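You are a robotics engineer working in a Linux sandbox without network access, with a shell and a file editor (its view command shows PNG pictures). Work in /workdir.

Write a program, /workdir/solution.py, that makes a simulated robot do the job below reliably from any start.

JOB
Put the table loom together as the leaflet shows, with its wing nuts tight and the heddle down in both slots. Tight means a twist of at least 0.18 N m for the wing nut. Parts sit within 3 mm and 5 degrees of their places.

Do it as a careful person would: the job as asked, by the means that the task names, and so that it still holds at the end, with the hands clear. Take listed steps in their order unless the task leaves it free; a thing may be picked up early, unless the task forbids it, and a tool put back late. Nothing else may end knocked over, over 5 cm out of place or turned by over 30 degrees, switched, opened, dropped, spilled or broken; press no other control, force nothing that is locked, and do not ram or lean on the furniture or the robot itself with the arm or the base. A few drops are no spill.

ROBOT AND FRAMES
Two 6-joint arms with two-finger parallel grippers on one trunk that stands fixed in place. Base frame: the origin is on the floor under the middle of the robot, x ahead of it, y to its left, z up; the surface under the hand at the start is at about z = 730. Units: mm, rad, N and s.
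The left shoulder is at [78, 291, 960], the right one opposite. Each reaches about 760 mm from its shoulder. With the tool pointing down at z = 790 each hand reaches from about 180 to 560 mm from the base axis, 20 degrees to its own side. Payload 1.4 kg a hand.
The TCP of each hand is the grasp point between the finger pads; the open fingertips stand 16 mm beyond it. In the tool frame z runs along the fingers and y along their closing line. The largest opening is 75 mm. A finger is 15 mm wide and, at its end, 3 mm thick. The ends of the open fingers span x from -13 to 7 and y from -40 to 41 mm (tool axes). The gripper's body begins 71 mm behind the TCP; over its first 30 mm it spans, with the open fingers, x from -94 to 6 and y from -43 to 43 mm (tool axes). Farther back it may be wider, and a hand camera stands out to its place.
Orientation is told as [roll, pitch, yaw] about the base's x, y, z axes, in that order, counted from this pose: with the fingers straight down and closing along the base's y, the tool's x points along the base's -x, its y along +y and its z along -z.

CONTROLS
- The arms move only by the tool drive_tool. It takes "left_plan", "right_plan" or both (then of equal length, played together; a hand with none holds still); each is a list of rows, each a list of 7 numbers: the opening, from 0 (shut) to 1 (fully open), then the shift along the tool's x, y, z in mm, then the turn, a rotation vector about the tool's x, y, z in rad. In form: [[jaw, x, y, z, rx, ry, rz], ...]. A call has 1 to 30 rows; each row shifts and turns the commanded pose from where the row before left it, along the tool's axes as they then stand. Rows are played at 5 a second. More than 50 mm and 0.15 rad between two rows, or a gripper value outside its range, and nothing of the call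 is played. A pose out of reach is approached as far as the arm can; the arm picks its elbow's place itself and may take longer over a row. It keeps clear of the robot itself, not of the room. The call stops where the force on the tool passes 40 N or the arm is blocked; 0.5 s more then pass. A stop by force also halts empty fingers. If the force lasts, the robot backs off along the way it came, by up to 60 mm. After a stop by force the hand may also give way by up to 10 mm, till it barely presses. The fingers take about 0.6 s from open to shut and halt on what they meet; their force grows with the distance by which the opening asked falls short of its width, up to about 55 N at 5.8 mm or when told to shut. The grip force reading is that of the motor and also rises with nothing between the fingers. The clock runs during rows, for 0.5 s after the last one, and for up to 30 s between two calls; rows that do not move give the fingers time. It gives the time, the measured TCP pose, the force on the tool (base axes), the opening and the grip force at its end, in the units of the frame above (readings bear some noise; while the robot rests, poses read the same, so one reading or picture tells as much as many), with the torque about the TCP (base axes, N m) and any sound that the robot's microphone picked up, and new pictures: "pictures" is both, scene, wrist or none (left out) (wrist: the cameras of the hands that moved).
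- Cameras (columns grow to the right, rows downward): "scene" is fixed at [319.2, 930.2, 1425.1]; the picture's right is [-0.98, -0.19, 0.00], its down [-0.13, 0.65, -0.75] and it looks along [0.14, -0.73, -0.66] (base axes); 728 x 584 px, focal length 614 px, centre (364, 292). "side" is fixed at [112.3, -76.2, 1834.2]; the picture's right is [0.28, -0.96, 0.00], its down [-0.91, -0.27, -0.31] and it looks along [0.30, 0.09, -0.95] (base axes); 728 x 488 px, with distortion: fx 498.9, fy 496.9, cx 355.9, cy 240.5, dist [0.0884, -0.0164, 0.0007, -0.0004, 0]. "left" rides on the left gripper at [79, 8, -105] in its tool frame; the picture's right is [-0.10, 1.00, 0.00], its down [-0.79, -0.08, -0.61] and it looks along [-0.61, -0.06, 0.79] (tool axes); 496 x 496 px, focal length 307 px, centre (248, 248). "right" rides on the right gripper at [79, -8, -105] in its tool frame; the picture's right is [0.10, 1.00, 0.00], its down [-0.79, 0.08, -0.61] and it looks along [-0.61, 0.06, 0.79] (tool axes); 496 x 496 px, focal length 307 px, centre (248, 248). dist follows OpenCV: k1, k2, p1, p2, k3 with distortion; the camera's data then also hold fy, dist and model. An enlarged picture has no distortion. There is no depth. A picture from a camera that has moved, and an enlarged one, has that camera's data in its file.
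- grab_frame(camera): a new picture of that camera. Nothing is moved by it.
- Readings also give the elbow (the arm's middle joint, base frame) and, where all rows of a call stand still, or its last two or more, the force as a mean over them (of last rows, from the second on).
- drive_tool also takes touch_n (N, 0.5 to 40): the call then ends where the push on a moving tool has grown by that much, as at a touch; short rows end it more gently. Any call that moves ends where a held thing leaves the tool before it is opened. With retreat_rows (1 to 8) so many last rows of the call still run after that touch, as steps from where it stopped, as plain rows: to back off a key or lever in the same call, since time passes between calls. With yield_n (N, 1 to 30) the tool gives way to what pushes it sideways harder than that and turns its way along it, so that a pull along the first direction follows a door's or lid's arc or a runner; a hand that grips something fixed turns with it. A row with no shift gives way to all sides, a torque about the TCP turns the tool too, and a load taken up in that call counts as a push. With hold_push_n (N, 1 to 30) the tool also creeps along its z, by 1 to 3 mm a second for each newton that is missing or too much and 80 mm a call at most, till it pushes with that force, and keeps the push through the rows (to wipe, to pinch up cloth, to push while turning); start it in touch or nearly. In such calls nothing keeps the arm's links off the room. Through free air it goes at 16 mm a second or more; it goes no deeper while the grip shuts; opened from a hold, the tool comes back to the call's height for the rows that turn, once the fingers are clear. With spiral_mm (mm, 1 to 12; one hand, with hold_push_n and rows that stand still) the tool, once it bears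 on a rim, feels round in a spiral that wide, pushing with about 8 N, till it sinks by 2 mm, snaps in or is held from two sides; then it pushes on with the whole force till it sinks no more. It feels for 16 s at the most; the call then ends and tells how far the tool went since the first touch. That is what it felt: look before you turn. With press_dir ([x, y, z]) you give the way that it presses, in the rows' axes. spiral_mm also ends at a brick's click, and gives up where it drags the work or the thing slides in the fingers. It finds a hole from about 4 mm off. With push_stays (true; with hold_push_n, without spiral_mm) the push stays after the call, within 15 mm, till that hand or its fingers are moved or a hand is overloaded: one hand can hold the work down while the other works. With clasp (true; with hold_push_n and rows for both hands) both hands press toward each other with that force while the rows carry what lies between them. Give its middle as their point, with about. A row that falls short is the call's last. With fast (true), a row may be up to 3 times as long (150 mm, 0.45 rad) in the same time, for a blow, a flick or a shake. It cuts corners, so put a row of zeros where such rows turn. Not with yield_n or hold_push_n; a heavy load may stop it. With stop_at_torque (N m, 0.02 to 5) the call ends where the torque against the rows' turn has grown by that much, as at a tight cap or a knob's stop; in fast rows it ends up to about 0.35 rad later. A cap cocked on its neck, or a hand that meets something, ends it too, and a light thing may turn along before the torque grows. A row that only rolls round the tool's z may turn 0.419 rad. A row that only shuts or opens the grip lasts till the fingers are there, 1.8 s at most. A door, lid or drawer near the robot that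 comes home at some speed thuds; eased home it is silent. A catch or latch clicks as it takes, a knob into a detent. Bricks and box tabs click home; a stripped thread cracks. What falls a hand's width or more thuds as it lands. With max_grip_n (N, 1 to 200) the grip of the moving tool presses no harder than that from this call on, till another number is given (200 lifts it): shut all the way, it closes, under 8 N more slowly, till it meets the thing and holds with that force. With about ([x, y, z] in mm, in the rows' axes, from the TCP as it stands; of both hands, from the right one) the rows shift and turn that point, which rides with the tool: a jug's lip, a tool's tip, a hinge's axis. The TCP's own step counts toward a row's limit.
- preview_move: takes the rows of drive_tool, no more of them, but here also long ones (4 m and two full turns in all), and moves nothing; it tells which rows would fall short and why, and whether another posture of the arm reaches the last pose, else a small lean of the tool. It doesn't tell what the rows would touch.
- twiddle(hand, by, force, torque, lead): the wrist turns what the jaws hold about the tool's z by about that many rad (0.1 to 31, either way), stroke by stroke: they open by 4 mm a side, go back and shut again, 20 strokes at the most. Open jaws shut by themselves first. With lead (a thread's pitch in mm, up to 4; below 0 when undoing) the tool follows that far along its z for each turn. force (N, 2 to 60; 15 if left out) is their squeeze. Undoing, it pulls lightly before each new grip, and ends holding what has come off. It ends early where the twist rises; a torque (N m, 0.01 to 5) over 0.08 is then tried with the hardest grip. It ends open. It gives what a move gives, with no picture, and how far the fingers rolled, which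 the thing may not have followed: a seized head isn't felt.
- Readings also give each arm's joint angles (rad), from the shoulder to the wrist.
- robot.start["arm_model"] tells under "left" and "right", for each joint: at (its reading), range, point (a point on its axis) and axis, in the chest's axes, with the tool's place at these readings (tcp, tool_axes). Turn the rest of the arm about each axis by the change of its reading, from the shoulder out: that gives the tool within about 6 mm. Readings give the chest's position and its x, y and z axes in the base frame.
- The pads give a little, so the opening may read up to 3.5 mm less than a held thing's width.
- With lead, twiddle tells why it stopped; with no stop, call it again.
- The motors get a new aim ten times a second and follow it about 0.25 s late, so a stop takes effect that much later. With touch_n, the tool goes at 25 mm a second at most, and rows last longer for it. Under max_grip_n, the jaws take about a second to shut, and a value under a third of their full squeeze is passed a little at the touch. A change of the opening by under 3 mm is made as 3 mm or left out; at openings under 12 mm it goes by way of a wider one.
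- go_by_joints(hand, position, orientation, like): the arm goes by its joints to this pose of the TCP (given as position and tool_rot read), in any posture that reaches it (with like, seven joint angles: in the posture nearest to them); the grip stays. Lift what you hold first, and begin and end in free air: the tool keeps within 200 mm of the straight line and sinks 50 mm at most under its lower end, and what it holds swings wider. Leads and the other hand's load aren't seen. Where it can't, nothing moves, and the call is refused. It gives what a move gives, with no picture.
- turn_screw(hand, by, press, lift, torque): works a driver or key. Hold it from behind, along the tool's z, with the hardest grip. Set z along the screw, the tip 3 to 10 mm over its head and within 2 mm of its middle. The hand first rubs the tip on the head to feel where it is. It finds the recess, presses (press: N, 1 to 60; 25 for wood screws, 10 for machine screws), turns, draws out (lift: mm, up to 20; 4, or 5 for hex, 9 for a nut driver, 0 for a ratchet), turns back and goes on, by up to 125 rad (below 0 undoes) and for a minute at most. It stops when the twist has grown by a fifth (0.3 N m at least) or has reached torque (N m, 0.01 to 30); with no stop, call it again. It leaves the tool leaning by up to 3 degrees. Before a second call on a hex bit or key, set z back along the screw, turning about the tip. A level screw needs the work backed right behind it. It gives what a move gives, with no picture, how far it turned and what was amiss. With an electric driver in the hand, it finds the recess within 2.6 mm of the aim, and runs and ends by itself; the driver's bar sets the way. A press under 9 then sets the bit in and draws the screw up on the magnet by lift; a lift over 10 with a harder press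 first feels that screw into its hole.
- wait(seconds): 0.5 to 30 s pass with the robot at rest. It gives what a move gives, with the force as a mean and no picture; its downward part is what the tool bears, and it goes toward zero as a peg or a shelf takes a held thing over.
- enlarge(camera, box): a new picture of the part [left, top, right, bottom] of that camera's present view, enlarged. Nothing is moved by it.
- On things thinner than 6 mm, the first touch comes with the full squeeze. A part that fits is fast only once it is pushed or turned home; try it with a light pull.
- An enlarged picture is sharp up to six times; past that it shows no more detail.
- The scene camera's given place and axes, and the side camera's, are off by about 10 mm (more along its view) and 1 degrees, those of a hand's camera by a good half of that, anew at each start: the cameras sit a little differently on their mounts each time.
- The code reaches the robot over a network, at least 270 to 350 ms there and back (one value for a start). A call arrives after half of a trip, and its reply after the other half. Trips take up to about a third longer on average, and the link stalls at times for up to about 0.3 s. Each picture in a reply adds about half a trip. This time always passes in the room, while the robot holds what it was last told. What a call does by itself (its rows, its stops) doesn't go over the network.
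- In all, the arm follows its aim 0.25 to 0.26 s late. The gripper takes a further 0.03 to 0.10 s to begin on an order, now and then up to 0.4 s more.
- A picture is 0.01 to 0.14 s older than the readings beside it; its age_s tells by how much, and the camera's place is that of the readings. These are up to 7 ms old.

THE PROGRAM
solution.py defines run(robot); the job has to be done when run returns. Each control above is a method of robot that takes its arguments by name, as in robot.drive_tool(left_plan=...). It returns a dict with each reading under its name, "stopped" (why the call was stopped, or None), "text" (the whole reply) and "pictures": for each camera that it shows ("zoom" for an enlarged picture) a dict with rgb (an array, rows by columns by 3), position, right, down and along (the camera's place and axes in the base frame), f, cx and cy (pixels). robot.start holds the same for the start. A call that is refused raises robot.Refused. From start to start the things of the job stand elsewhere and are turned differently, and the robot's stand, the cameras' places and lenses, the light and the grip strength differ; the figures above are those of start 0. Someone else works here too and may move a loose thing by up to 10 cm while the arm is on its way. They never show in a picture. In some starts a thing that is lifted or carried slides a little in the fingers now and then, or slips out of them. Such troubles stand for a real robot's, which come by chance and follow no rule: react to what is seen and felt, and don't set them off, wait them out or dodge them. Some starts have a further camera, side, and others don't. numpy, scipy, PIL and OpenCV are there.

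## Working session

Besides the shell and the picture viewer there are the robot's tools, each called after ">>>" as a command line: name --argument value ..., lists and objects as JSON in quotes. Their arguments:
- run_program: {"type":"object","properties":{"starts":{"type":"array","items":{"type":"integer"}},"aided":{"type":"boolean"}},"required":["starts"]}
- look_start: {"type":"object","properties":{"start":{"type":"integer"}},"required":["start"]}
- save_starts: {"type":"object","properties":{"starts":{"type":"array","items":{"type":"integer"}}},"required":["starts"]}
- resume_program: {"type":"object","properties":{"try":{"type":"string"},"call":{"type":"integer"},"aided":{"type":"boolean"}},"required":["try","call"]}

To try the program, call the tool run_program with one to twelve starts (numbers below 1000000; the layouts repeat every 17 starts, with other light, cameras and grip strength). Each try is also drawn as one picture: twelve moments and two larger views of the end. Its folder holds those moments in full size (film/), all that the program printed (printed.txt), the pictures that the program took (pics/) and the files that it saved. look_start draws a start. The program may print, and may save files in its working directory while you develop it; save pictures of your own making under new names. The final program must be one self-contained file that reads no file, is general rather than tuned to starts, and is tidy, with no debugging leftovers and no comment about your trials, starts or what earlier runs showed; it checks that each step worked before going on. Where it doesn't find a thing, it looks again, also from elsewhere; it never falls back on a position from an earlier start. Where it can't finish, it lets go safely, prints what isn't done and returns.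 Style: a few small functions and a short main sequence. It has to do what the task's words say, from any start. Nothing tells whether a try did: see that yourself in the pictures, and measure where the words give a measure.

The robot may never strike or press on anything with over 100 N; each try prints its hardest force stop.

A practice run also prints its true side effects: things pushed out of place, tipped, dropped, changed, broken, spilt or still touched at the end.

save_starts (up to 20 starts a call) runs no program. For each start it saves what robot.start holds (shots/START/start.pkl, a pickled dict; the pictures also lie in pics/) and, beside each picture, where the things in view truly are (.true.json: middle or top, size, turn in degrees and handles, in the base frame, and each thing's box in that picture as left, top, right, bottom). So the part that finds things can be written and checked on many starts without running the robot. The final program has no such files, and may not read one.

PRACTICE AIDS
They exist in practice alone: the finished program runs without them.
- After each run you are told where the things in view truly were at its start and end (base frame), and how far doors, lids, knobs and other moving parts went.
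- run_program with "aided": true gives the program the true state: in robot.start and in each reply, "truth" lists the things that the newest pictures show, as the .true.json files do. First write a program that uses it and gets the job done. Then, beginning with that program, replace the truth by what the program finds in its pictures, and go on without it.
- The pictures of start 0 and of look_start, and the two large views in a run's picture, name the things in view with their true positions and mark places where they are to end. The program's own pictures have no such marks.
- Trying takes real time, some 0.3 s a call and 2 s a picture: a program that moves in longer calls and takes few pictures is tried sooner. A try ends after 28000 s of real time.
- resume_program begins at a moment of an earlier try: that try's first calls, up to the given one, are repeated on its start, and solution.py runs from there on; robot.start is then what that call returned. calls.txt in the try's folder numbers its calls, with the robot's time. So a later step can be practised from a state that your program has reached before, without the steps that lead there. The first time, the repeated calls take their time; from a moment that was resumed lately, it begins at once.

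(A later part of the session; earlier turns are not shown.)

```bash
cd /workdir && ls && wc -l src/*.py && cat build.sh && cat dev/save.py && cat src/a_base.py src/a_debug.py src/b_shape.py
```

```text
build.sh
dev
mont.py
pics
runs
shots
solution.py
src
start0
tmp
   86 src/a_base.py
   13 src/a_debug.py
   94 src/b_shape.py
   48 src/b_tparts.py
  143 src/c_vision.py
   62 src/d_chain.py
  103 src/e_arm.py
   61 src/f_calib.py
   96 src/g_find.py
  144 src/h_bench.py
   97 src/i_plan.py
  149 src/j_work.py
   67 src/k_nuts.py
 1163 total
#!/bin/bash
# build.sh main_file : sources + a main
cd /workdir; cat src/[a-y]_*.py "$@" > solution.py
def save(bench,name='bench.pkl'):
    rs=[a.robot for a in bench.arms]
    for a in bench.arms: a.robot=None
    def flatten(o): return {k:v for k,v in o.__dict__.items() if k not in('shape','chain','robot','reply')}
    d=dict(arms=[flatten(a) for a in bench.arms],chains=[a.chain.__dict__ for a in bench.arms],parts=[flatten(p) for p in bench.parts],bed=flatten(bench.bed),busy=None if bench.busy is None else bench.arms.index(bench.busy))
    pickle.dump(d,open(name,'wb'))
    for a,r in zip(bench.arms,rs): a.robot=r
def restore(robot,path):
    d=pickle.load(open(path,'rb')); b=Bench.__new__(Bench); b.arms=[]
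    for fa,fc in zip(d['arms'],d['chains']):
        a=Arm.__new__(Arm); a.__dict__.update(fa); a.chain=Chain.__new__(Chain); a.chain.__dict__.update(fc); a.robot=robot; b.arms.append(a)
    def part(f):
        p=Part(f['kind'],f['pose']); p.__dict__.update(f); return p
    b.parts=[part(f) for f in d['parts']]; b.bed=part(d['bed']); b.busy=None if d['busy'] is None else b.arms[d['busy']]
    b.loom=b.bed.shape
    for p in [p for p in b.parts if p.seat is not None][:1]: b.fix(p,p.seat)
    return b
class Logged:
    def __init__(s,r): s.r=r; s.start=r.start; s.Refused=r.Refused; s.n=0
    def __getattr__(s,name):
        f=getattr(s.r,name)
        def g(**k):
            out=f(**k); s.n+=1
            if name not in('grab_frame','enlarge'):
                open('replies.txt','a').write(f"#{s.n} {name} {[(a,len(b) if a.endswith('plan') else b) for a,b in k.items()]}\n{out['text']}\n")
            return out
        return g
"""Puts the table loom together.

Both hand cameras find the parts by colour and measure them by fitting their outlines.
Views of the bed calibrate the arms. Each part is then picked, lined up by sight, put
in its place and checked. Units: mm, rad, N. A pose is a 4 x 4 matrix in the base frame.
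"""
from functools import cache
from itertools import product

import cv2
import numpy as np
from scipy.optimize import least_squares
from scipy.spatial import ConvexHull
from scipy.spatial.transform import Rotation

TABLE = 730.0
PI = np.pi
DOWN = np.diag([-1.0, 1.0, -1.0])


class Trouble(Exception):
    """A step did not work out."""


# ---------------------------------------------------------------- poses

def rot(v):
    return cv2.Rodrigues(np.asarray(v, float))[0]


def rotvec(T):
    return Rotation.from_matrix(T[:3, :3]).as_rotvec()


def frame(p=(0, 0, 0), R=np.eye(3)):
    T = np.eye(4)
    T[:3, :3], T[:3, 3] = R, p
    return T


def shift(x=0.0, y=0.0, z=0.0, yaw=0.0):
    return frame((x, y, z), rot((0, 0, yaw)))


def inv(T):
    return frame(-T[:3, :3].T @ T[:3, 3], T[:3, :3].T)


def apply(T, p):
    return np.asarray(p, float) @ T[:3, :3].T + T[:3, 3]


def twist(d):
    return frame(d[:3], rot(d[3:]))


def untwist(T):
    return np.r_[T[:3, 3], rotvec(T)]


def wrap(angle, period=2 * PI):
    return (angle + period / 2) % period - period / 2


def yaw_of(T):
    return np.arctan2(T[1, 0], T[0, 0])


def norm(v):
    return np.linalg.norm(v, axis=-1)


def tool_pose(p, yaw, tilt=0.0):
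    """Fingers down, the camera looking toward yaw; tilt swings the fingers that way too."""
    return frame(p, rot((0, 0, yaw)) @ rot((0, -tilt, 0)) @ DOWN)


def camera_pose(picture):
    axes = np.array([picture["right"], picture["down"], picture["along"]]).T
    return frame(picture["position"], Rotation.from_matrix(axes).as_matrix())


def between(A, B, t):
    return frame(A[:3, 3] + t * (B[:3, 3] - A[:3, 3]), A[:3, :3] @ rot(t * rotvec(inv(A) @ B)))


import pickle, time  #dbg
np.set_printoptions(precision=2, suppress=True, linewidth=200)  #dbg
NOTES = []  #dbg
def note(*a):  #dbg
    NOTES.append(' '.join(str(np.round(x, 2)) if isinstance(x, (float, np.floating)) else str(x) for x in a))  #dbg
    open('notes.txt', 'a').write(NOTES[-1] + '\n')  #dbg
DEG = np.array([1, 1, 1, 57.3, 57.3, 57.3]); SHOWN = [0]; GRASP = [np.eye(4)]  #dbg
def show(view, items, others=(), scale=1):  #dbg
    img = view.rgb.copy()  #dbg
    for k, (shape, T) in enumerate(items):  #dbg
        i, w = outline(view, shape, T, [*(o for o in others if o[0] is not shape), *hand_of(view, shape)])  #dbg
        for u in view.project(apply(T, shape.points[i])): cv2.circle(img, tuple(np.rint(u * 8).astype(int)), 4, [(0, 255, 0), (255, 0, 255), (0, 255, 255)][k % 3], -1, cv2.LINE_AA, 3)  #dbg
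    SHOWN[0] += 1; cv2.imwrite(f'show_{SHOWN[0]:03d}.jpg', img[..., ::-1], [1, 93]); note('  show', SHOWN[0])  #dbg
# ---------------------------------------------------------------- shapes

def box(x, y, z):
    return np.array(list(product(x, y, z)), float)


def prism(outline, axis, span):
    return np.array([np.insert(np.array(p, float), axis, s) for p in outline for s in span])


def lathe(profile, at=(0, 0), sides=16):
    angles = np.arange(sides) * 2 * PI / sides
    return np.array([(at[0] + r * np.cos(a), at[1] + r * np.sin(a), z) for r, z in profile for a in angles])


def peg(at, top):
    return lathe([(3, 1), (3, top - 2.5), (1.9, top)], at, 12)


def solid_edges(corners, step):
    """Face planes of a convex solid and points on its edges: place, direction, two normals, weight."""
    hull, rows = ConvexHull(corners), []
    normals = hull.equations[:, :3]
    for i, (triangle, neighbours) in enumerate(zip(hull.simplices, hull.neighbors)):
        for k, j in enumerate(neighbours):
            if j > i and normals[i] @ normals[j] < 0.9999:
                a, b = corners[np.delete(triangle, k)]
                length = norm(b - a)
                count = max(1, round(length / step))
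                rows += [np.r_[a + (b - a) * (t + 0.5) / count, (b - a) / length, normals[i], normals[j],
                               min(1, length / step)] for t in range(count)]
    return np.unique(hull.equations.round(4), axis=0), np.array(rows)


class Shape:
    """A union of convex solids. Holes add a rim to look for; plain solids only hide and collide."""

    def __init__(self, solids, holes=(), plain=(), step=3.0):
        self.solids, self.makeup = [*solids, *plain], (solids, holes, plain)
        self.planes, edges = zip(*(solid_edges(s, step) for s in self.solids))
        self.skin = np.vstack([e[:, :3] for e in edges])
        self.radius = norm(self.skin).max()
        rows = [self.uncovered(e, k) for k, e in enumerate(edges[:len(solids)])]
        angles = np.arange(16) * PI / 8
        c, s, o = np.cos(angles), np.sin(angles), np.zeros(16)
        rows += [np.c_[x + r * c, y + r * s, z + o, -s, c, o, o, o, o + 1, o, o, o - 1, o + 1] for x, y, z, r in holes]
        self.points, self.along, self.left, self.right, weight = np.split(np.vstack(rows), [3, 6, 9, 12], axis=1)
        self.weight, self.sharp = weight[:, 0], (self.left * self.right).sum(1) < 0.8

    def uncovered(self, e, own):
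        for P in self.planes[:own] + self.planes[own + 1:]:
            depth = e[:, :3] @ P[:, :3].T + P[:, 3]
            parallel = np.maximum(e[:, 6:9] @ P[:, :3].T, e[:, 9:12] @ P[:, :3].T) > 0.9
            flush = ((np.abs(depth) < 0.02) & parallel).any(1)
            e = e[depth.max(1) > np.where(flush, 0.02, -0.02)]
        return e

    def hides(self, eye, points, margin=0.0):
        ray = points - eye
        hit, end = np.zeros(len(points), bool), 1 - 1 / norm(ray)
        for P in self.planes:
            rate = ray @ P[:, :3].T
            t = (margin - P[:, :3] @ eye - P[:, 3]) / np.where(np.abs(rate) < 1e-9, 1e-9, rate)
            enter, leave = np.where(rate < 0, t, 0).max(1), np.where(rate >= 0, t, np.inf).min(1)
            hit |= enter < np.minimum(leave - 1e-3, end)
        return hit

    def distance(self, points, far=30.0):
        """Least distance of the points from this shape, at most far; negative inside."""
        best = far
        for corners, P in zip(self.solids, self.planes):
            near = points[((points > corners.min(0) - best) & (points < corners.max(0) + best)).all(1)]
            if len(near):
                best = min(best, (near @ P[:, :3].T + P[:, 3]).max(1).min())
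        return best


def joined(items):
    """One shape made of several, each at its pose."""
    solids, holes, plain = [], [], []
    for shape, T in items:
        solids += [apply(T, s) for s in shape.makeup[0]]
        holes += [(*apply(T, h[:3]), h[3]) for h in shape.makeup[1]]
        plain += [apply(T, s) for s in shape.makeup[2]]
    return Shape(solids, holes, plain, step=4)


def clearance(a, A, b, B):
    D = inv(A) @ B
    if norm(D[:3, 3]) > a.radius + b.radius + 30:
        return 30.0
    return min(a.distance(apply(D, b.skin)), b.distance(apply(inv(D), a.skin)))
```

```bash
cd /workdir && cat src/b_tparts.py src/c_vision.py
```

```text
SIDES = (-1, 1)
STAND = 8.0
BOLTS = [(105 * a, 85 * b) for a in SIDES for b in SIDES]
SHAPES = {
    "bed": Shape([box((-129.2, 129.2), (-109.2, 109.2), (0.8, 17.2)), *(peg(at, 79) for at in BOLTS),
                  *(peg((66 * a, -39), 33) for a in SIDES)], step=4),
    "bed top": Shape([box((-129.2, 129.2), (-109.2, 109.2), (16.7, 17.2))], step=4),
    "shuttle": Shape([box((-62.3, 62.3), (-13, 13), (0, 16)), box((-37, 37), (-14, 14), (0, 17)),
                      *(prism([(58 * a, 3 * b), (58 * a, 13 * b), (66 * a, 13 * b), (78 * a, 9.2 * b), (78 * a, 5 * b)],
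                              2, (0, 16)) for a in SIDES for b in SIDES)], step=2.5),
    "riser": Shape([lathe([(11.5, 0), (12, 0.5), (12, 13.5), (11.5, 14)], sides=32)], [(0, 0, 13.8, 3.7)], step=2),
    "rail": Shape([box((-100, 100), (-12, 12), (0, 20)), *(peg((16 * a, 0), 32) for a in SIDES)],
                  [(85 * a, 0, 20, 3.55) for a in SIDES]),
    "beam": Shape([box((-120, 120), (-13, 13), (0, 16))], [(105 * a, 0, 16, 3.55) for a in SIDES],
                  [box((-68, 68), (-3, 3), (15, 23))]),
    "nut": Shape([lathe([(7.5, 0), (6.6, 9.8)], sides=24),
                  *(prism([(5 * a, 0.9), (11.9 * a, 3.2), (16.5 * a, 11.1), (15.4 * a, 18), (10.6 * a, 18),
                           (5.5 * a, 9.5)], 1, (-1.66, 1.66)) for a in SIDES)], [(0, 0, 9.8, 3.3)], step=1.2),
    "block": Shape([box((-25, 25), (-11, 11), (0, 28)),
                    *(prism([(4.6 * a, 27), (25 * a, 27), (25 * a, 28), (20 * a, 42), (7 * a, 42), (4.6 * a, 39)],
                            1, (-11, 11)) for a in SIDES)], step=2),
    "heddle": Shape([box((-116, 116), (-4, 4), (55, 68)), box((-81, 81), (-3, 3), (0, 9.5)),
                     *(box((80.5 * a, 88.7 * a), (-3, 3), (0, 56)) for a in SIDES)],
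                    plain=[box((-81, 81), (-1, 1), (1, 56))]),
    "stand": Shape([box((-80, 80), (-22, 22), (0, 8))], plain=[box((-70, 70), (-17, 17), (7, 26))]),
}


@cache
def hand_shape(gap, with_camera=False):
    """The gripper in its tool frame: two fingers, their racks and the body."""
    tip = [(5.8, 0, 14.7), (5.5, 2.9, 14.7), (-4.9, 0, 14.7), (-4.9, 2.9, 14.7), (-17.3, 0, 0.9)]
    waist = [(6.9, 0.4, -12.9), (6.4, 7.4, -12.9), (-27.8, 0.4, -12.9), (-23.8, 5.9, -12.9)]
    root = [(9.2, 1.5, -46.1), (7.3, 20.4, -46.1), (-53.8, 1.5, -46.1), (-45.8, 16.3, -46.1)]
    heel = [(10, 1.5, -58), (8, 23, -58), (-60, 1.5, -58), (-60, 23, -58)]
    parts = [[np.array([(x, s * (gap / 2 + y), z) for x, y, z in part]) for s in SIDES]
             for part in (tip + waist, waist + root, root + heel)]
    wide = max(45, gap / 2 + 30)
    body = [box((-94, 8), (-wide, wide), (-101, -57)), box((-80, -8), (-36, 36), (-200, -100))]
    camera = [prism([(91, -101), (72, -116), (105, -119), (86, -134)], 1, (-22, 22)), box((-9, 85), (-14, 14), (-134, -118))]
    return Shape(parts[0] + parts[1], plain=parts[2] + body + camera * with_camera, step=2.5)


def hand_of(view, shape):
    hand = hand_shape(round(view.gap))
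    return [] if shape is hand else [(hand, view.tool, 1.0)]


# ---------------------------------------------------------------- fitting outlines

COLOURS = {  # mean and spread of redness, yellowness and brightness
    "table": ((0, 0, -0.2), (0.02, 0.025, 0.25)),
    "black": ((-0.01, -0.025, -1.3), (0.025, 0.03, 0.27)),
    "floor": ((0.02, 0.18, -0.7), (0.025, 0.06, 0.3)),
    "pale": ((0.12, 0.23, -0.1), (0.03, 0.05, 0.28)),
    "wood": ((0.23, 0.36, -0.35), (0.035, 0.05, 0.28)),
    "red": ((0.44, 0.3, -0.55), (0.055, 0.07, 0.3)),
    "brown": ((0.23, 0.15, -1.05), (0.055, 0.055, 0.27)),
    "brass": ((0.21, 0.67, -0.5), (0.05, 0.16, 0.3)),
    "teal": ((-0.45, -0.06, -0.65), (0.11, 0.04, 0.3)),
}


class View:
    """A picture from a hand camera, with the joint angles and finger gap it was taken at."""

    def __init__(self, arm, picture):
        self.arm, self.q, self.gap = arm, arm.q, arm.gap
        self.rgb, self.f = picture["rgb"], picture["f"]
        self.centre = np.array([picture["cx"], picture["cy"]]) - 0.5
        self.size = np.array(self.rgb.shape[1::-1])
        image = cv2.GaussianBlur(self.rgb.astype(np.float32), (0, 0), 0.9)
        self.level = cv2.GaussianBlur(image.mean(2), (0, 0), 2.5) + 12
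        self.gx = cv2.Sobel(image, cv2.CV_32F, 1, 0, scale=0.125)
        self.gy = cv2.Sobel(image, cv2.CV_32F, 0, 1, scale=0.125)
        self.shares = None
        self.update()

    def update(self):
        self.tool = self.arm.pose(self.q)
        self.pose = self.tool @ self.arm.mount()

    def project(self, points):
        c = apply(inv(self.pose), points)
        return c[..., :2] / np.maximum(c[..., 2:], 1e-3) * self.f + self.centre

    def tint(self):
        """Per pixel: redness, yellowness and brightness, as logarithms and against the table's white."""
        image = np.log(cv2.GaussianBlur(self.rgb.astype(np.float32), (0, 0), 0.8) + 10) - self.arm.white
        bright = image.max(2)
        return np.dstack([image[..., 0] - image[..., 1], image[..., 1] - image[..., 2],
                          bright - np.percentile(bright, 90)]).astype(np.float32)

    def share(self, colours):
        """Per pixel: the chance that it has one of these colours."""
        if self.shares is None:
            tint = self.tint()
            odds = {name: (1 + (((tint - np.float32(mean)) / np.float32(sd)) ** 2).sum(2) / 8) ** -6 / np.prod(sd)
                    for name, (mean, sd) in COLOURS.items()}
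            total = sum(odds.values())
            self.shares = {name: (o / total).astype(np.float32) for name, o in odds.items()}
        return sum(self.shares[name] for name in colours.split())

    def clear(self):
        """A coarse mask of the pixels that the gripper does not hide."""
        u = (np.stack(np.meshgrid(*[np.arange(64)] * 2), 2).reshape(-1, 2) + 0.5) * self.size / 64
        mount = self.arm.mount()
        far = apply(mount, np.c_[(u - self.centre) / self.f, np.ones(len(u))] * 300)
        hidden = hand_shape(round(self.gap)).hides(mount[:3, 3], far, 2.0)
        return cv2.resize(np.float32(~hidden).reshape(64, 64), self.size)


def outline(view, shape, T, others, rim_only=False):
    """Indices and weights of a shape's edge points that the view shows."""
    eye = apply(inv(T), view.pose[:3, 3])
    a, b = (((eye - shape.points) * n).sum(1) > 0 for n in (shape.left, shape.right))
    u = view.project(apply(T, shape.points))
    shown = (a != b) | (a & shape.sharp & (not rim_only))
    i = np.flatnonzero(shown & (u > 3).all(1) & (u < view.size - 4).all(1))
    i = i[~shape.hides(eye, shape.points[i])]
    for other, X, margin in others:
        i = i[~other.hides(apply(inv(X), view.pose[:3, 3]), apply(inv(X) @ T, shape.points[i]), margin)]
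    return i, (shape.weight * np.where(a != b, 1.0, 0.5))[i]


def linearise(view, shape, T, i, pivot):
    """Pixels and outward normals of edge points, and how they move with a twist about the pivot."""
    p = apply(T, shape.points[i])
    u = view.project(p)
    along = view.project(p + 0.1 * shape.along[i] @ T[:3, :3].T) - u
    out = view.project(p + 0.1 * (shape.left + shape.right)[i] @ T[:3, :3].T) - u
    n = along[:, ::-1] * (-1, 1) / (norm(along)[:, None] + 1e-12)
    n[(n * out).sum(1) < 0] *= -1
    local, steps = apply(inv(pivot), p), np.diag([1e-2] * 3 + [1e-4] * 3)
    J = [((view.project(apply(pivot @ twist(e), local)) - u) * n).sum(1) / e.sum() for e in steps]
    return u, n, np.array(J).T


def scan(image, u, n, s):
    return cv2.remap(image, (u[:, None] + s[:, None] * n[:, None]).astype(np.float32), None,
                     cv2.INTER_CUBIC, borderMode=cv2.BORDER_REPLICATE)


def find_edges(view, u, n, reach):
    """Offset and strength of the best brightness edge across each point."""
    s = np.arange(-int(2.5 * reach) - 2, int(2.5 * reach) + 3)
    gx, gy, level = (scan(image, u, n, s) for image in (view.gx, view.gy, view.level))
    nx, ny = n[:, 0, None, None], n[:, 1, None, None]
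    g, across = norm(gx * nx + gy * ny), norm(gy * nx - gx * ny)
    a, b, c = g[:, :-2], g[:, 1:-1], g[:, 2:]
    offset = s[1:-1] + 0.5 * (a - c) / np.minimum(a - 2 * b + c, -1e-6)
    strength = np.maximum(b - across[:, 1:-1], 0) / np.maximum(level[:, 1:-1], 12) * ((b >= a) & (b > c))
    w = strength ** 2 / (strength ** 2 + 0.04 ** 2)
    best = np.arange(len(u)), (w * np.sqrt(strength) / (1 + (offset / reach) ** 2)).argmax(1)
    return np.where(w[best] > 0, offset[best], 0), w[best]


def find_border(share, u, n, reach):
    """Offset and strength of the place where a colour ends, going outward across each point."""
    width = max(2, int(reach / 3))
    s = np.arange(-int(2 * reach) - width, int(2 * reach) + width + 1)
    total = scan(share, u, n, s).cumsum(1)
    fall = (2 * total[:, width:-width] - total[:, :-2 * width] - total[:, 2 * width:]) / width
    offset = s[width:-width] + 0.5
    best = (fall / (1 + (offset / (2 * reach)) ** 2)).argmax(1)
    return offset[best], np.clip(fall[np.arange(len(u)), best], 0, 1)


def fit(views, shape, start, spread, pivot=None, others=(), reaches=(4, 3, 2, 1.5, 1.2, 1), colour=None):
    """Moves a shape onto its edges, or onto the border of its colour, in the views.

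    spread says how far it may shift and turn about the pivot. Gives the pose, the share of
    the outline that was found, and the information matrix.
    """
    pivot, T = start if pivot is None else pivot, start
    for step, reach in enumerate(reaches):
        if step % 3 == 0:
            shown = [outline(v, shape, T, [*others, *hand_of(v, shape)], colour is not None) for v in views]
        H = np.diag(np.asarray(spread, float) ** -2)
        pull, found, total = -H @ untwist(inv(pivot) @ T @ inv(start) @ pivot), 0, 10
        for view, (i, weight) in zip(views, shown):
            if len(i):
                u, n, J = linearise(view, shape, T, i, pivot)
                offset, w = find_border(view.share(colour), u, n, reach) if colour else find_edges(view, u, n, reach)
                w = w * weight / (1 + (offset / reach) ** 2) ** 2
                H, pull = H + (J.T * w) @ J / reach ** 2, pull + (J.T * w) @ offset / reach ** 2
                found, total = found + w.sum(), total + weight.sum()
        T = pivot @ twist(np.linalg.solve(H, pull)) @ inv(pivot) @ T
    return T, found / total, H
```

```bash
cd /workdir && cat src/d_chain.py src/e_arm.py src/f_calib.py
```

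```text
# ---------------------------------------------------------------- arms

class Chain:
    """An arm's kinematics: base yaw, three pitch joints, wrist yaw and roll."""
    JOINTS = [0, 1, 3, 4, 5, 6]
    AXES = np.eye(3)[[2, 1, 1, 1, 0, 2]]
    ZERO = np.array([0, 0, 0, 0, PI / 2, 0])

    def __init__(self, start, side):
        model = start["arm_model"][side]
        chest = frame(start["chest position"], np.array(start["chest axes"]).T)
        self.low, self.high = np.array(model["range"])[self.JOINTS].T
        self.links, T = [], np.eye(4)
        sense = model["axis"][0][2]
        angles = (np.array(model["at"])[self.JOINTS] - self.ZERO) * (sense, 1, 1, 1, sense, sense)
        used = [(1, 1, 1), (1, 0, 1), (0, 0, 1), (1, 0, 1), (0, 0, 1), (0, 0, 0)]
        for point, axis, angle, mask in zip(np.array(model["point"])[self.JOINTS], self.AXES, angles, used):
            self.links.append(apply(inv(T), point) * mask)
            T = T @ frame(self.links[-1], rot(axis * angle))
        self.tool = frame(apply(inv(T), model["tcp"]))
        self.chest, self.foot = chest, apply(chest, self.links[0])

    def frames(self, q):
        out = [self.chest]
        for link, axis, angle in zip(self.links, self.AXES, q - self.ZERO):
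            out.append(out[-1] @ frame(link, rot(axis * angle)))
        return out[1:]

    def fk(self, q):
        return self.frames(q)[-1] @ self.tool

    def ik(self, X):
        """Joint angles for a pose; beyond the reach the elbow comes out straight."""
        W = inv(self.chest) @ X @ inv(self.tool)
        x, y, z = W[:3, 3] - self.links[0]
        base = np.arctan2(y, x)
        R = rot((0, 0, -base)) @ W[:3, :3]
        pitch = np.arctan2(R[0, 2], R[2, 2]) % (2 * PI)
        r = np.hypot(x, y) - self.links[1][0] - self.links[4][2] * np.sin(pitch)
        z -= self.links[1][2] + self.links[4][2] * np.cos(pitch)
        upper, fore = norm(self.links[2]), norm(self.links[3])
        bend = np.arccos(np.clip((r * r + z * z - upper ** 2 - fore ** 2) / (2 * upper * fore), -1, 1))
        shoulder = np.arctan2(r, z) - np.arctan2(fore * np.sin(bend), upper + fore * np.cos(bend))
        elbow = bend + self.straight()
        return np.array([base, shoulder, elbow, pitch - shoulder - elbow,
                         PI / 2 - np.arcsin(R[1, 2]), np.arctan2(R[1, 0], R[1, 1])])

    def straight(self):
        return np.arctan2(-self.links[3][0], self.links[3][2])

    def slack(self, q):
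        """How far the joints are from their limits and the elbow from straight."""
        return min((q - self.low).min(), (self.high - q).min(), (q[2] - self.straight() - 0.2) / 2)

    def levers(self, q):
        """The lever of the hand's weight about each joint, in units of 100 mm."""
        frames = self.frames(q)
        centre = apply(frames[-1], self.tool[:3, 3] * (0, 0, 0.4))
        arms = [(F[:3, :3] @ axis, centre - F[:3, 3]) for F, axis in zip(frames, self.AXES)]
        return np.array([a[1] * d[0] - a[0] * d[1] for a, d in arms]) / 100


class Arm:
    """An arm with its camera. Poses are true ones: the calibrated errors are allowed for."""
    FRICTION = np.array([3.5, 11, 8, 6, 3, 6]) * 1e-3
    SPREAD = np.r_[[0.015] * 3, [0.05] * 3, [0.003] * 3, 13, 4, 4, 3, 3, 6, [0.007] * 3]
    GUARD = np.array([(x, y * s, z, r) for s in SIDES for x, y, z, r in  # balls that the robot keeps off itself
                      [(-6, 42, -7, 17), (-5, 46, -53, 25), (-83, 51, -56, 21), (-2, 46, -76, 25),
                       (110, 12, -118, 0), (-42, 0, -137, 47), (-33, 0, -192, 39)]])

    def __init__(self, robot, side):
        self.robot, self.side, self.chain = robot, side, Chain(robot.start, side)
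        self.errors = np.zeros(18)  # joint offsets, flex of the pitch joints, foot, camera mount
        self.jaw, self.lead, self.white = 1.0, np.zeros(6), np.zeros(3)
        self.read(robot.start)
        self.optics = robot.start["pictures"][side]
        self.lens = inv(self.chain.fk(self.q)) @ camera_pose(self.optics)
        self.anchor()

    def read(self, reply):
        R = Rotation.from_euler("xyz", reply[self.side + "_tool_rot"]).as_matrix() @ DOWN
        self.q = self.chain.ik(frame(reply[self.side + "_position"], R))
        self.reply, self.gap = reply, reply[self.side + "_finger_gap"]

    def anchor(self):
        """Takes the present reading as the goal."""
        self.goal, self.command = self.q, self.chain.fk(self.q)

    def trim(self):
        """After a move through free air: takes up most of the lasting error between command and reading."""
        self.command = between(self.command, self.chain.fk(self.q + self.lead), 0.6)

    def slip(self, q):
        return self.errors[:6] + np.r_[0, self.errors[6:9], 0, 0] * self.chain.levers(q)

    def pose(self, q=None):
        q = self.q if q is None else q
        return frame(self.errors[9:12]) @ self.chain.fk(q + self.slip(q))

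    def mount(self):
        return self.lens @ twist(self.errors[12:])

    def joints(self, X):
        q = self.chain.ik(frame(-self.errors[9:12]) @ X)
        return q - self.slip(q)

    def slack(self, X):
        q = self.chain.ik(frame(-self.errors[9:12]) @ X)
        return min(self.chain.slack(q - self.errors[:6]), q[2] - self.chain.straight() - 0.1)

    def leeway(self, X):
        """How far the hand is from the robot's shelf and from this arm's foot."""
        c = apply(X, self.GUARD[:, :3])
        gaps = np.array([(c[:, 0] - 156, c[:, 2] - 863), (norm(c[:, :2] - self.chain.foot[:2]) - 60, c[:, 2] - 1025)])
        return (np.hypot(*np.maximum(gaps, 0).swapaxes(0, 1)) + np.minimum(gaps.max(1), 0) - self.GUARD[:, 3]).min()

    def row(self, q):
        moving = np.abs(q - self.goal) > 4e-4
        self.lead = np.where(moving, np.sign(q - self.goal) * self.FRICTION, self.lead)
        last, self.command, self.goal = self.command, self.chain.fk(q + self.lead), q
        return [float(v) for v in (self.jaw, *untwist(inv(last) @ self.command))]

    def follow(self, path, rest=1, swing=0.105, **options):
        """Drives through joint goals, leading each joint by its friction. True if not stopped."""
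        rows = []
        for q in [*path, *[path[-1]] * rest]:
            start, step = self.goal, inv(self.chain.fk(self.goal)) @ self.chain.fk(q)
            way = 300 * abs(q[0] - start[0]) + norm(step[:3, 3])
            count = int(max(way / 320, np.abs(q - start).max(), norm(rotvec(step))) / swing) + 1
            rows += [self.row(start + (q - start) * (i + 1) / count) for i in range(count)]
        return all(self.drive(rows[i:i + 30], **options) for i in range(0, len(rows), 30))

    def drive(self, rows, **options):
        self.read(self.robot.drive_tool(**{self.side + "_plan": rows}, **options))
        if self.reply["stopped"] or "out of reach" in self.reply["text"]:
            note("HALT", self.reply["stopped"], [l for l in self.reply["text"].split("\n") if "reach" in l])  #dbg
            self.anchor()
            return False
        return True

    def straight(self, start, end, step=10.0):
        count = int(max(norm(end[:3, 3] - start[:3, 3]) / step, norm(rotvec(inv(start) @ end)) / 0.1)) + 1
        return [self.joints(between(start, end, (i + 1) / count)) for i in range(count)]

    def move(self, X, step=10.0, **options):
        """Goes to a pose along a straight line, step mm in a row."""
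        return self.follow(self.straight(self.pose(self.goal), X, step), **options)

    def miss(self):
        """The way from where the tool is to its goal."""
        return (self.pose(self.goal) - self.pose())[:3, 3]

    def grip(self, width, force=200):
        self.jaw = float(np.clip(width / 75, 0, 1))
        self.follow([self.goal], rest=3, max_grip_n=force)

    def snap(self, box=None):
        if box is None:
            picture = self.robot.grab_frame(camera=self.side)["pictures"][self.side]
        else:
            picture = self.robot.enlarge(camera=self.side, box=[int(v) for v in box])["pictures"]["zoom"]
        self.q = self.chain.ik(camera_pose(picture) @ inv(self.lens))
        return picture


# ---------------------------------------------------------------- calibration

def white_of(views):
    """The camera's colour cast, from the commonest tint among the bright pixels."""
    pixels = np.log(np.vstack([v.rgb[:200:3, ::3].reshape(-1, 3) for v in views]) + 10.0)
    pixels = pixels[(pixels.min(1) > np.log(90)) & (pixels.max(1) < np.log(260))]
    pixels -= pixels.mean(1, keepdims=True)
    white = np.zeros(3)
    for radius in (0.16, 0.1, 0.06, 0.04):
        white = np.median(pixels[norm(pixels - white) < radius], axis=0)
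    return white


def sight(view, T, H, noise):
    """A measured camera pose in the frame of the thing seen, and the matrix that weighs its error."""
    covariance = np.linalg.inv(H) + np.diag(np.repeat(noise, 3) ** 2)
    return view, inv(T) @ view.pose, np.linalg.cholesky(np.linalg.inv(covariance)).T


def calibrate(arms, bed, bed_sights, hand_sights):
    """Finds the arms' errors and the bed's pose that explain the sights best."""
    def residual(x):
        for arm, errors in zip(arms, x[3:].reshape(2, -1)):
            arm.errors = errors * Arm.SPREAD
        T = shift(x[0], x[1], TABLE, x[2] / 100)
        misses = [W @ untwist(inv(T @ C) @ v.arm.pose(v.q) @ v.arm.mount()) for v, C, W in bed_sights]
        misses += [W @ untwist(inv(C) @ v.arm.mount()) for v, C, W in hand_sights]
        return np.concatenate([x[3:], *(m / (1 + m @ m / 16) ** 0.25 for m in misses)])

    start = np.concatenate([(*bed[:2, 3], 100 * yaw_of(bed)), *(a.errors / Arm.SPREAD for a in arms)])
    x = least_squares(residual, start, method="lm", max_nfev=300, xtol=1e-6, ftol=1e-4).x
    residual(x)
    return shift(x[0], x[1], TABLE, x[2] / 100)


def bed_sights(views, bed):
    spread, sights = [15] * 3 + [0.06] * 3, []
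    for view in views:
        view.update()
        T = fit([view], SHAPES["bed top"], bed, spread, view.pose, (), (30, 24, 18, 12, 8, 6, 4, 3), "pale")[0]
        T, quality, H = fit([view], SHAPES["bed"], T, spread, view.pose, (), (3, 3, 2, 2, 1.5, 1.2, 1, 1))
        if quality > 0.5:
            sights.append(sight(view, T, H, (0.7, 0.002)))
    return sights


def hand_sight(view):
    hand, spread = hand_shape(round(view.gap)), [3, 3, 5, 0.007, 0.007, 0.007]
    T = fit([view], hand, view.tool, spread, view.pose, (), (20, 16, 12, 8, 5, 3), "black")[0]
    T, quality, H = fit([view], hand, T, spread, view.pose)
    return quality, sight(view, T, H, (0.3, 0.003))


def facing(views, bed):
    """The bed's pose, turned so that its red mark and its brass pins are where they belong."""
    def marks(T):
        spots = [("red", (0, -100), 18), ("brass", (66, -39), 26), ("brass", (-66, -39), 26)]
        return sum(overhead(views, colour, apply(T, table_grid(at, (10, 10))), z).sum() for colour, at, z in spots)
    return max(bed, bed @ shift(yaw=PI), key=marks)
```

```bash
cd /workdir && cat src/g_find.py src/h_bench.py
```

```text
# ---------------------------------------------------------------- finding parts

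LOOKS = {  # main colours, further colours at the rim, and the heights between which the body lies
    "bed top": ("pale", "", 16, 18), "shuttle": ("red teal", "brown", 6, 16), "riser": ("black", "", 2, 14),
    "rail": ("wood", "pale", 6, 20), "beam": ("red", "brown", 6, 16), "nut": ("brass", "wood", 2, 14),
    "block": ("brown", "red", 8, 34), "heddle": ("wood", "", 56, 68),
}
CELL = 2.5
LYING = (6, 6, 0.1, 0.001, 0.001, 0.25)


def table_grid(centre=(510, 80), half=(370, 640)):
    axes = [np.arange(c - h, c + h, CELL) for c, h in zip(centre, half)]
    return np.stack(np.meshgrid(*axes, [0.0], indexing="ij"), 3)[:, :, 0]


def overhead(views, colours, grid, z):
    """How much of these colours the views show at a level, as if seen from straight above."""
    total, weights, points = 0, 0.01, grid + (0, 0, z)
    for view in views:
        u, ray = np.float32(view.project(points)), points - view.pose[:3, 3]
        steep = (ray[..., 2] ** 2 / (ray * ray).sum(2)) ** 3
        weight = cv2.remap(view.clear(), u, None, cv2.INTER_LINEAR) * steep
        total, weights = total + weight * cv2.remap(view.share(colours), u, None, cv2.INTER_LINEAR), weights + weight
    return np.float32(total / weights)


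def footprint(shape, T, margin):
    """The shape's outline from above, grown by a margin, as a filter kernel."""
    half = int((norm(apply(T, shape.skin)[:, :2]).max() + 16) / CELL)
    mask = np.zeros((2 * half + 1,) * 2, np.uint8)
    for solid in shape.solids:
        corners = np.int32((apply(T, solid)[:, 1::-1] / CELL + half) * 16)
        cv2.fillConvexPoly(mask, cv2.convexHull(corners), 1, shift=4)
    size = 2 * int(margin / CELL) + 1
    return np.float32(cv2.dilate(mask, cv2.getStructuringElement(cv2.MORPH_ELLIPSE, (size, size))))


def candidates(kind, views, grid, count):
    """The likeliest poses of a kind: its colour within its outline, and none around it."""
    (colours, _, low, high), shape = LOOKS[kind], SHAPES[kind]
    level = TABLE + (STAND if kind == "heddle" else 0)
    own = sum(overhead(views, colours, grid, level + z) for z in (low, high)) / 2
    around = 1 - own if kind in ("heddle", "bed top") else overhead(views, "table", grid, TABLE + high / 2)
    yaws = [0.0] if kind == "riser" else np.arange(0, PI, min(0.26, 7 / shape.radius))
    scores = []
    for yaw in yaws:
        inside, near, far = (footprint(shape, shift(yaw=yaw), margin) for margin in (0, 5, 13))
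        scores.append(cv2.filter2D(own, -1, inside / inside.sum(), borderType=cv2.BORDER_CONSTANT)
                      * cv2.filter2D(around, -1, (far - near) / (far - near).sum(), borderType=cv2.BORDER_CONSTANT))
    score, turn, found = np.max(scores, 0), np.argmax(scores, 0), []
    while len(found) < count and score.max() > 0.08:
        at = np.unravel_index(score.argmax(), score.shape)
        found.append((shift(*grid[at][:2], level, yaws[turn[at]]), score[at]))
        local = np.abs(apply(inv(found[-1][0]), grid)[..., :2])
        score[(local < np.abs(shape.skin[:, :2]).max(0) + 12).all(2)] = 0
    return found


def best_views(views, kind, T, count):
    def worth(view):
        ray = T[:3, 3] - view.pose[:3, 3]
        return outline(view, SHAPES[kind], T, ())[1].sum() * ray[2] ** 2 / norm(ray) ** 3
    return sorted(views, key=worth, reverse=True)[:count]


def match(kind, views, T, others=()):
    """Fits a lying part that is roughly at T. Gives the pose and how well colour and edges agree."""
    shape, colours, results = SHAPES[kind], " ".join(LOOKS[kind][:2]), []
    for yaw in np.arange(4) * PI / 4 if kind in ("nut", "block") else [0]:
        X = T @ shift(yaw=yaw)
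        if kind == "heddle":
            X, agree, _ = fit(views, shape, X, LYING[:5] + (0.05,), others=others, reaches=(8, 6, 4, 3, 2, 2))
        else:
            X, agree, _ = fit(views, shape, X, LYING, others=others, reaches=(8, 6, 4, 3, 3, 2), colour=colours)
        results.append((agree, X))
    agree, X = max(results, key=lambda r: r[0])
    X, quality, _ = fit(views, shape, X, LYING, others=others, reaches=(3, 2, 2))
    return X, np.sqrt(agree * quality)


def find(kind, views, count, taken, grid):
    """Up to count parts of a kind that lie clear of the things already known, the surest first."""
    scored, found = [], []
    for T, score in candidates(kind, views, grid, count + 4):
        X, quality = match(kind, best_views(views, kind, T, 3), T)
        scored.append((quality ** 0.7 * score ** 0.3, X))
    for quality, X in sorted(scored, key=lambda r: -r[0]):
        others = [*taken, *((SHAPES[kind], Y) for Y in found)]
        if quality > 0.25 and len(found) < count and all(clearance(SHAPES[kind], X, *o[:2]) > -1 for o in others):
            found.append(X)
            note("found", kind, X[:2, 3].round(), round(quality, 2))  #dbg
        elif quality > 0.2 and all(clearance(SHAPES[kind], X, *o[:2]) > -1 for o in others): note("spare", kind, X[:2, 3].round(), round(quality, 2))  #dbg
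    return found


# ---------------------------------------------------------------- the bench

COUNTS = {"beam": 2, "rail": 2, "shuttle": 1, "block": 2, "riser": 4, "nut": 4, "heddle": 1}
SURVEY = [(215, 400, 1000, 0), (370, 400, 1020, 0.1), (430, 370, 1060, 0.45),
          (430, 130, 1060, 0.45), (360, 130, 1010, 0.1), (215, 130, 1000, 0)]
BED_VIEWS = [(330, 0, 0), (290, 1.3, 0), (300, 0, 0.5), (360, -0.6, 0.2), (290, -1.3, 0)]
CRUISE = TABLE + 118


def raised(T, z):
    return shift(z=z) @ T


def flat(T, z=TABLE):
    return shift(*T[:2, 3], z, yaw_of(T))


def reachable(arm, X):
    """X, moved level as far as is needed to bring it into reach and clear of the robot."""
    inward = (arm.chain.foot - X[:3, 3])[:2]
    for _ in range(50):
        if arm.joints(X)[2] < arm.chain.straight() + 0.2:
            X = shift(*(4 * inward / norm(inward))) @ X
        elif arm.leeway(X) < 6:
            X = shift(4) @ X
        else:
            break
    return X


def view_pose(arm, target, distance, roll=0.0, lean=0.0):
    """A tool pose from which the camera has the target in the clear part of its picture."""
    out = target - arm.chain.foot
    for more in np.arange(0, 1.0, 0.1):
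        R = rot((0, 0, np.arctan2(out[1], out[0]))) @ rot((0, -lean - more, 0)) @ rot((0, 0, roll)) @ DOWN
        X = frame(target - R @ (arm.lens[:3, 3] + distance * np.array([-0.34, 0, 0.94])), R)
        if arm.slack(X) > 0.08:
            return X


def look(arm, T=None, half=None):
    """A view from where the arm is; with T, an enlarged one that reaches half mm around T."""
    if T is None:
        return View(arm, arm.snap())
    x, y, z = apply(inv(arm.pose() @ arm.mount()), T[:3, 3])
    size = np.clip(arm.optics["f"] * half / z, 42, 248)
    u = np.clip(np.array([x, y]) / z * arm.optics["f"] + 248, size, 496 - size)
    return View(arm, arm.snap(np.r_[u - size, u + size]))


class Part:
    """A thing on the table: its kind, its pose, and its seat on the bed once it is there."""

    def __init__(self, kind, pose):
        self.kind, self.shape, self.pose, self.seat = kind, SHAPES[kind], pose, None


class Bench:
    """The arms and all that is known about the things in front of them."""

    def __init__(self, robot):
        self.arms = [Arm(robot, "left"), Arm(robot, "right")]
        self.busy, self.parts, self.bed = None, [], Part("bed", np.eye(4))
        self.loom = self.bed.shape

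    def things(self, *but):
        """Shape, pose and a margin of doubt for the bed and the parts."""
        return [(p.shape, p.pose, 1.0) for p in (self.bed, *self.parts) if p not in but]

    def set_bed(self, T):
        self.bed.pose = flat(T)
        for part in self.parts:
            if part.seat is not None:
                part.pose = self.bed.pose @ part.seat

    def fix(self, part, seat):
        """Notes that a part is in its seat. The firm ones serve as landmarks from then on."""
        part.seat, part.pose = seat, self.bed.pose @ seat
        firm = [(p.shape, p.seat) for p in self.parts if p.seat is not None and p.kind not in ("shuttle", "nut")]
        self.loom = joined([(self.bed.shape, np.eye(4)), *firm])

    def park(self, arm):
        side = np.sign(arm.chain.foot[1])
        self.travel(arm, tool_pose((200, 430 * side, 1000), 0.6 * side))
        self.busy = None

    def travel(self, arm, X, load=None):
        """Goes to X over everything on the table; load holds the points of what is carried, in the tool frame."""
        if self.busy not in (None, arm):
            self.park(self.busy)
        self.busy = arm
        points = np.vstack([*hand_shape(75, True).solids, *([] if load is None else [load])])

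        def high(T):
            return reachable(arm, raised(T, max(0, CRUISE - apply(T, points)[:, 2].min())))

        start = arm.pose(arm.goal)
        a, b = arm.joints(high(start)), arm.joints(high(X))
        across = [arm.joints(high(arm.pose(q))) for q in np.linspace(a, b, int(np.abs(b - a).max() / 0.085) + 2)]
        path = arm.straight(start, high(start), 25) + across[1:] + arm.straight(high(X), X, 25)
        if not arm.follow(path):
            raise Trouble("the arm was stopped on its way")
        arm.trim()

    def survey(self, arm):
        views = []
        for x, y, z, tilt in SURVEY:
            self.travel(arm, tool_pose((x, y * np.sign(arm.chain.foot[1]) + 50, z), 0, tilt))
            views.append(look(arm))
        return views

    def circle_bed(self, arm):
        views = []
        for way in BED_VIEWS:
            X = view_pose(arm, self.bed.pose[:3, 3] + (0, 0, 18), *way)
            if X is not None:
                self.travel(arm, X)
                views.append(look(arm))
        return views

    def explore(self):
        """Looks the table over, calibrates the arms on the bed and lists the parts."""
        views, hands = [], []
        for arm in self.arms:
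            self.park(arm)
        for arm in self.arms:
            seen = self.survey(arm)
            arm.white = white_of(seen)
            hands += [s for _, s in sorted(map(hand_sight, seen), key=lambda r: -r[0])[:2]]
            views += seen
        bed = candidates("bed top", views, table_grid(), 1)[0][0]
        self.set_bed(fit(views, SHAPES["bed top"], bed, (20, 20, 1, 0.004, 0.004, 0.2), None, (), (30, 24, 20), "pale")[0])
        close = [view for arm in self.arms[::-1] for view in self.circle_bed(arm)]
        for _ in range(2):
            sights = bed_sights(views + close, self.bed.pose)
            bed = calibrate(self.arms, self.bed.pose, sights, hands)
            for view in views + close:
                view.update()
            self.set_bed(facing(views + close, bed))
        note("bed", self.bed.pose[:2, 3], 57.3 * yaw_of(self.bed.pose), len(sights))  #dbg
        for kind, count in COUNTS.items():
            self.parts += [Part(kind, T) for T in find(kind, views, count, self.things(), table_grid())]
```

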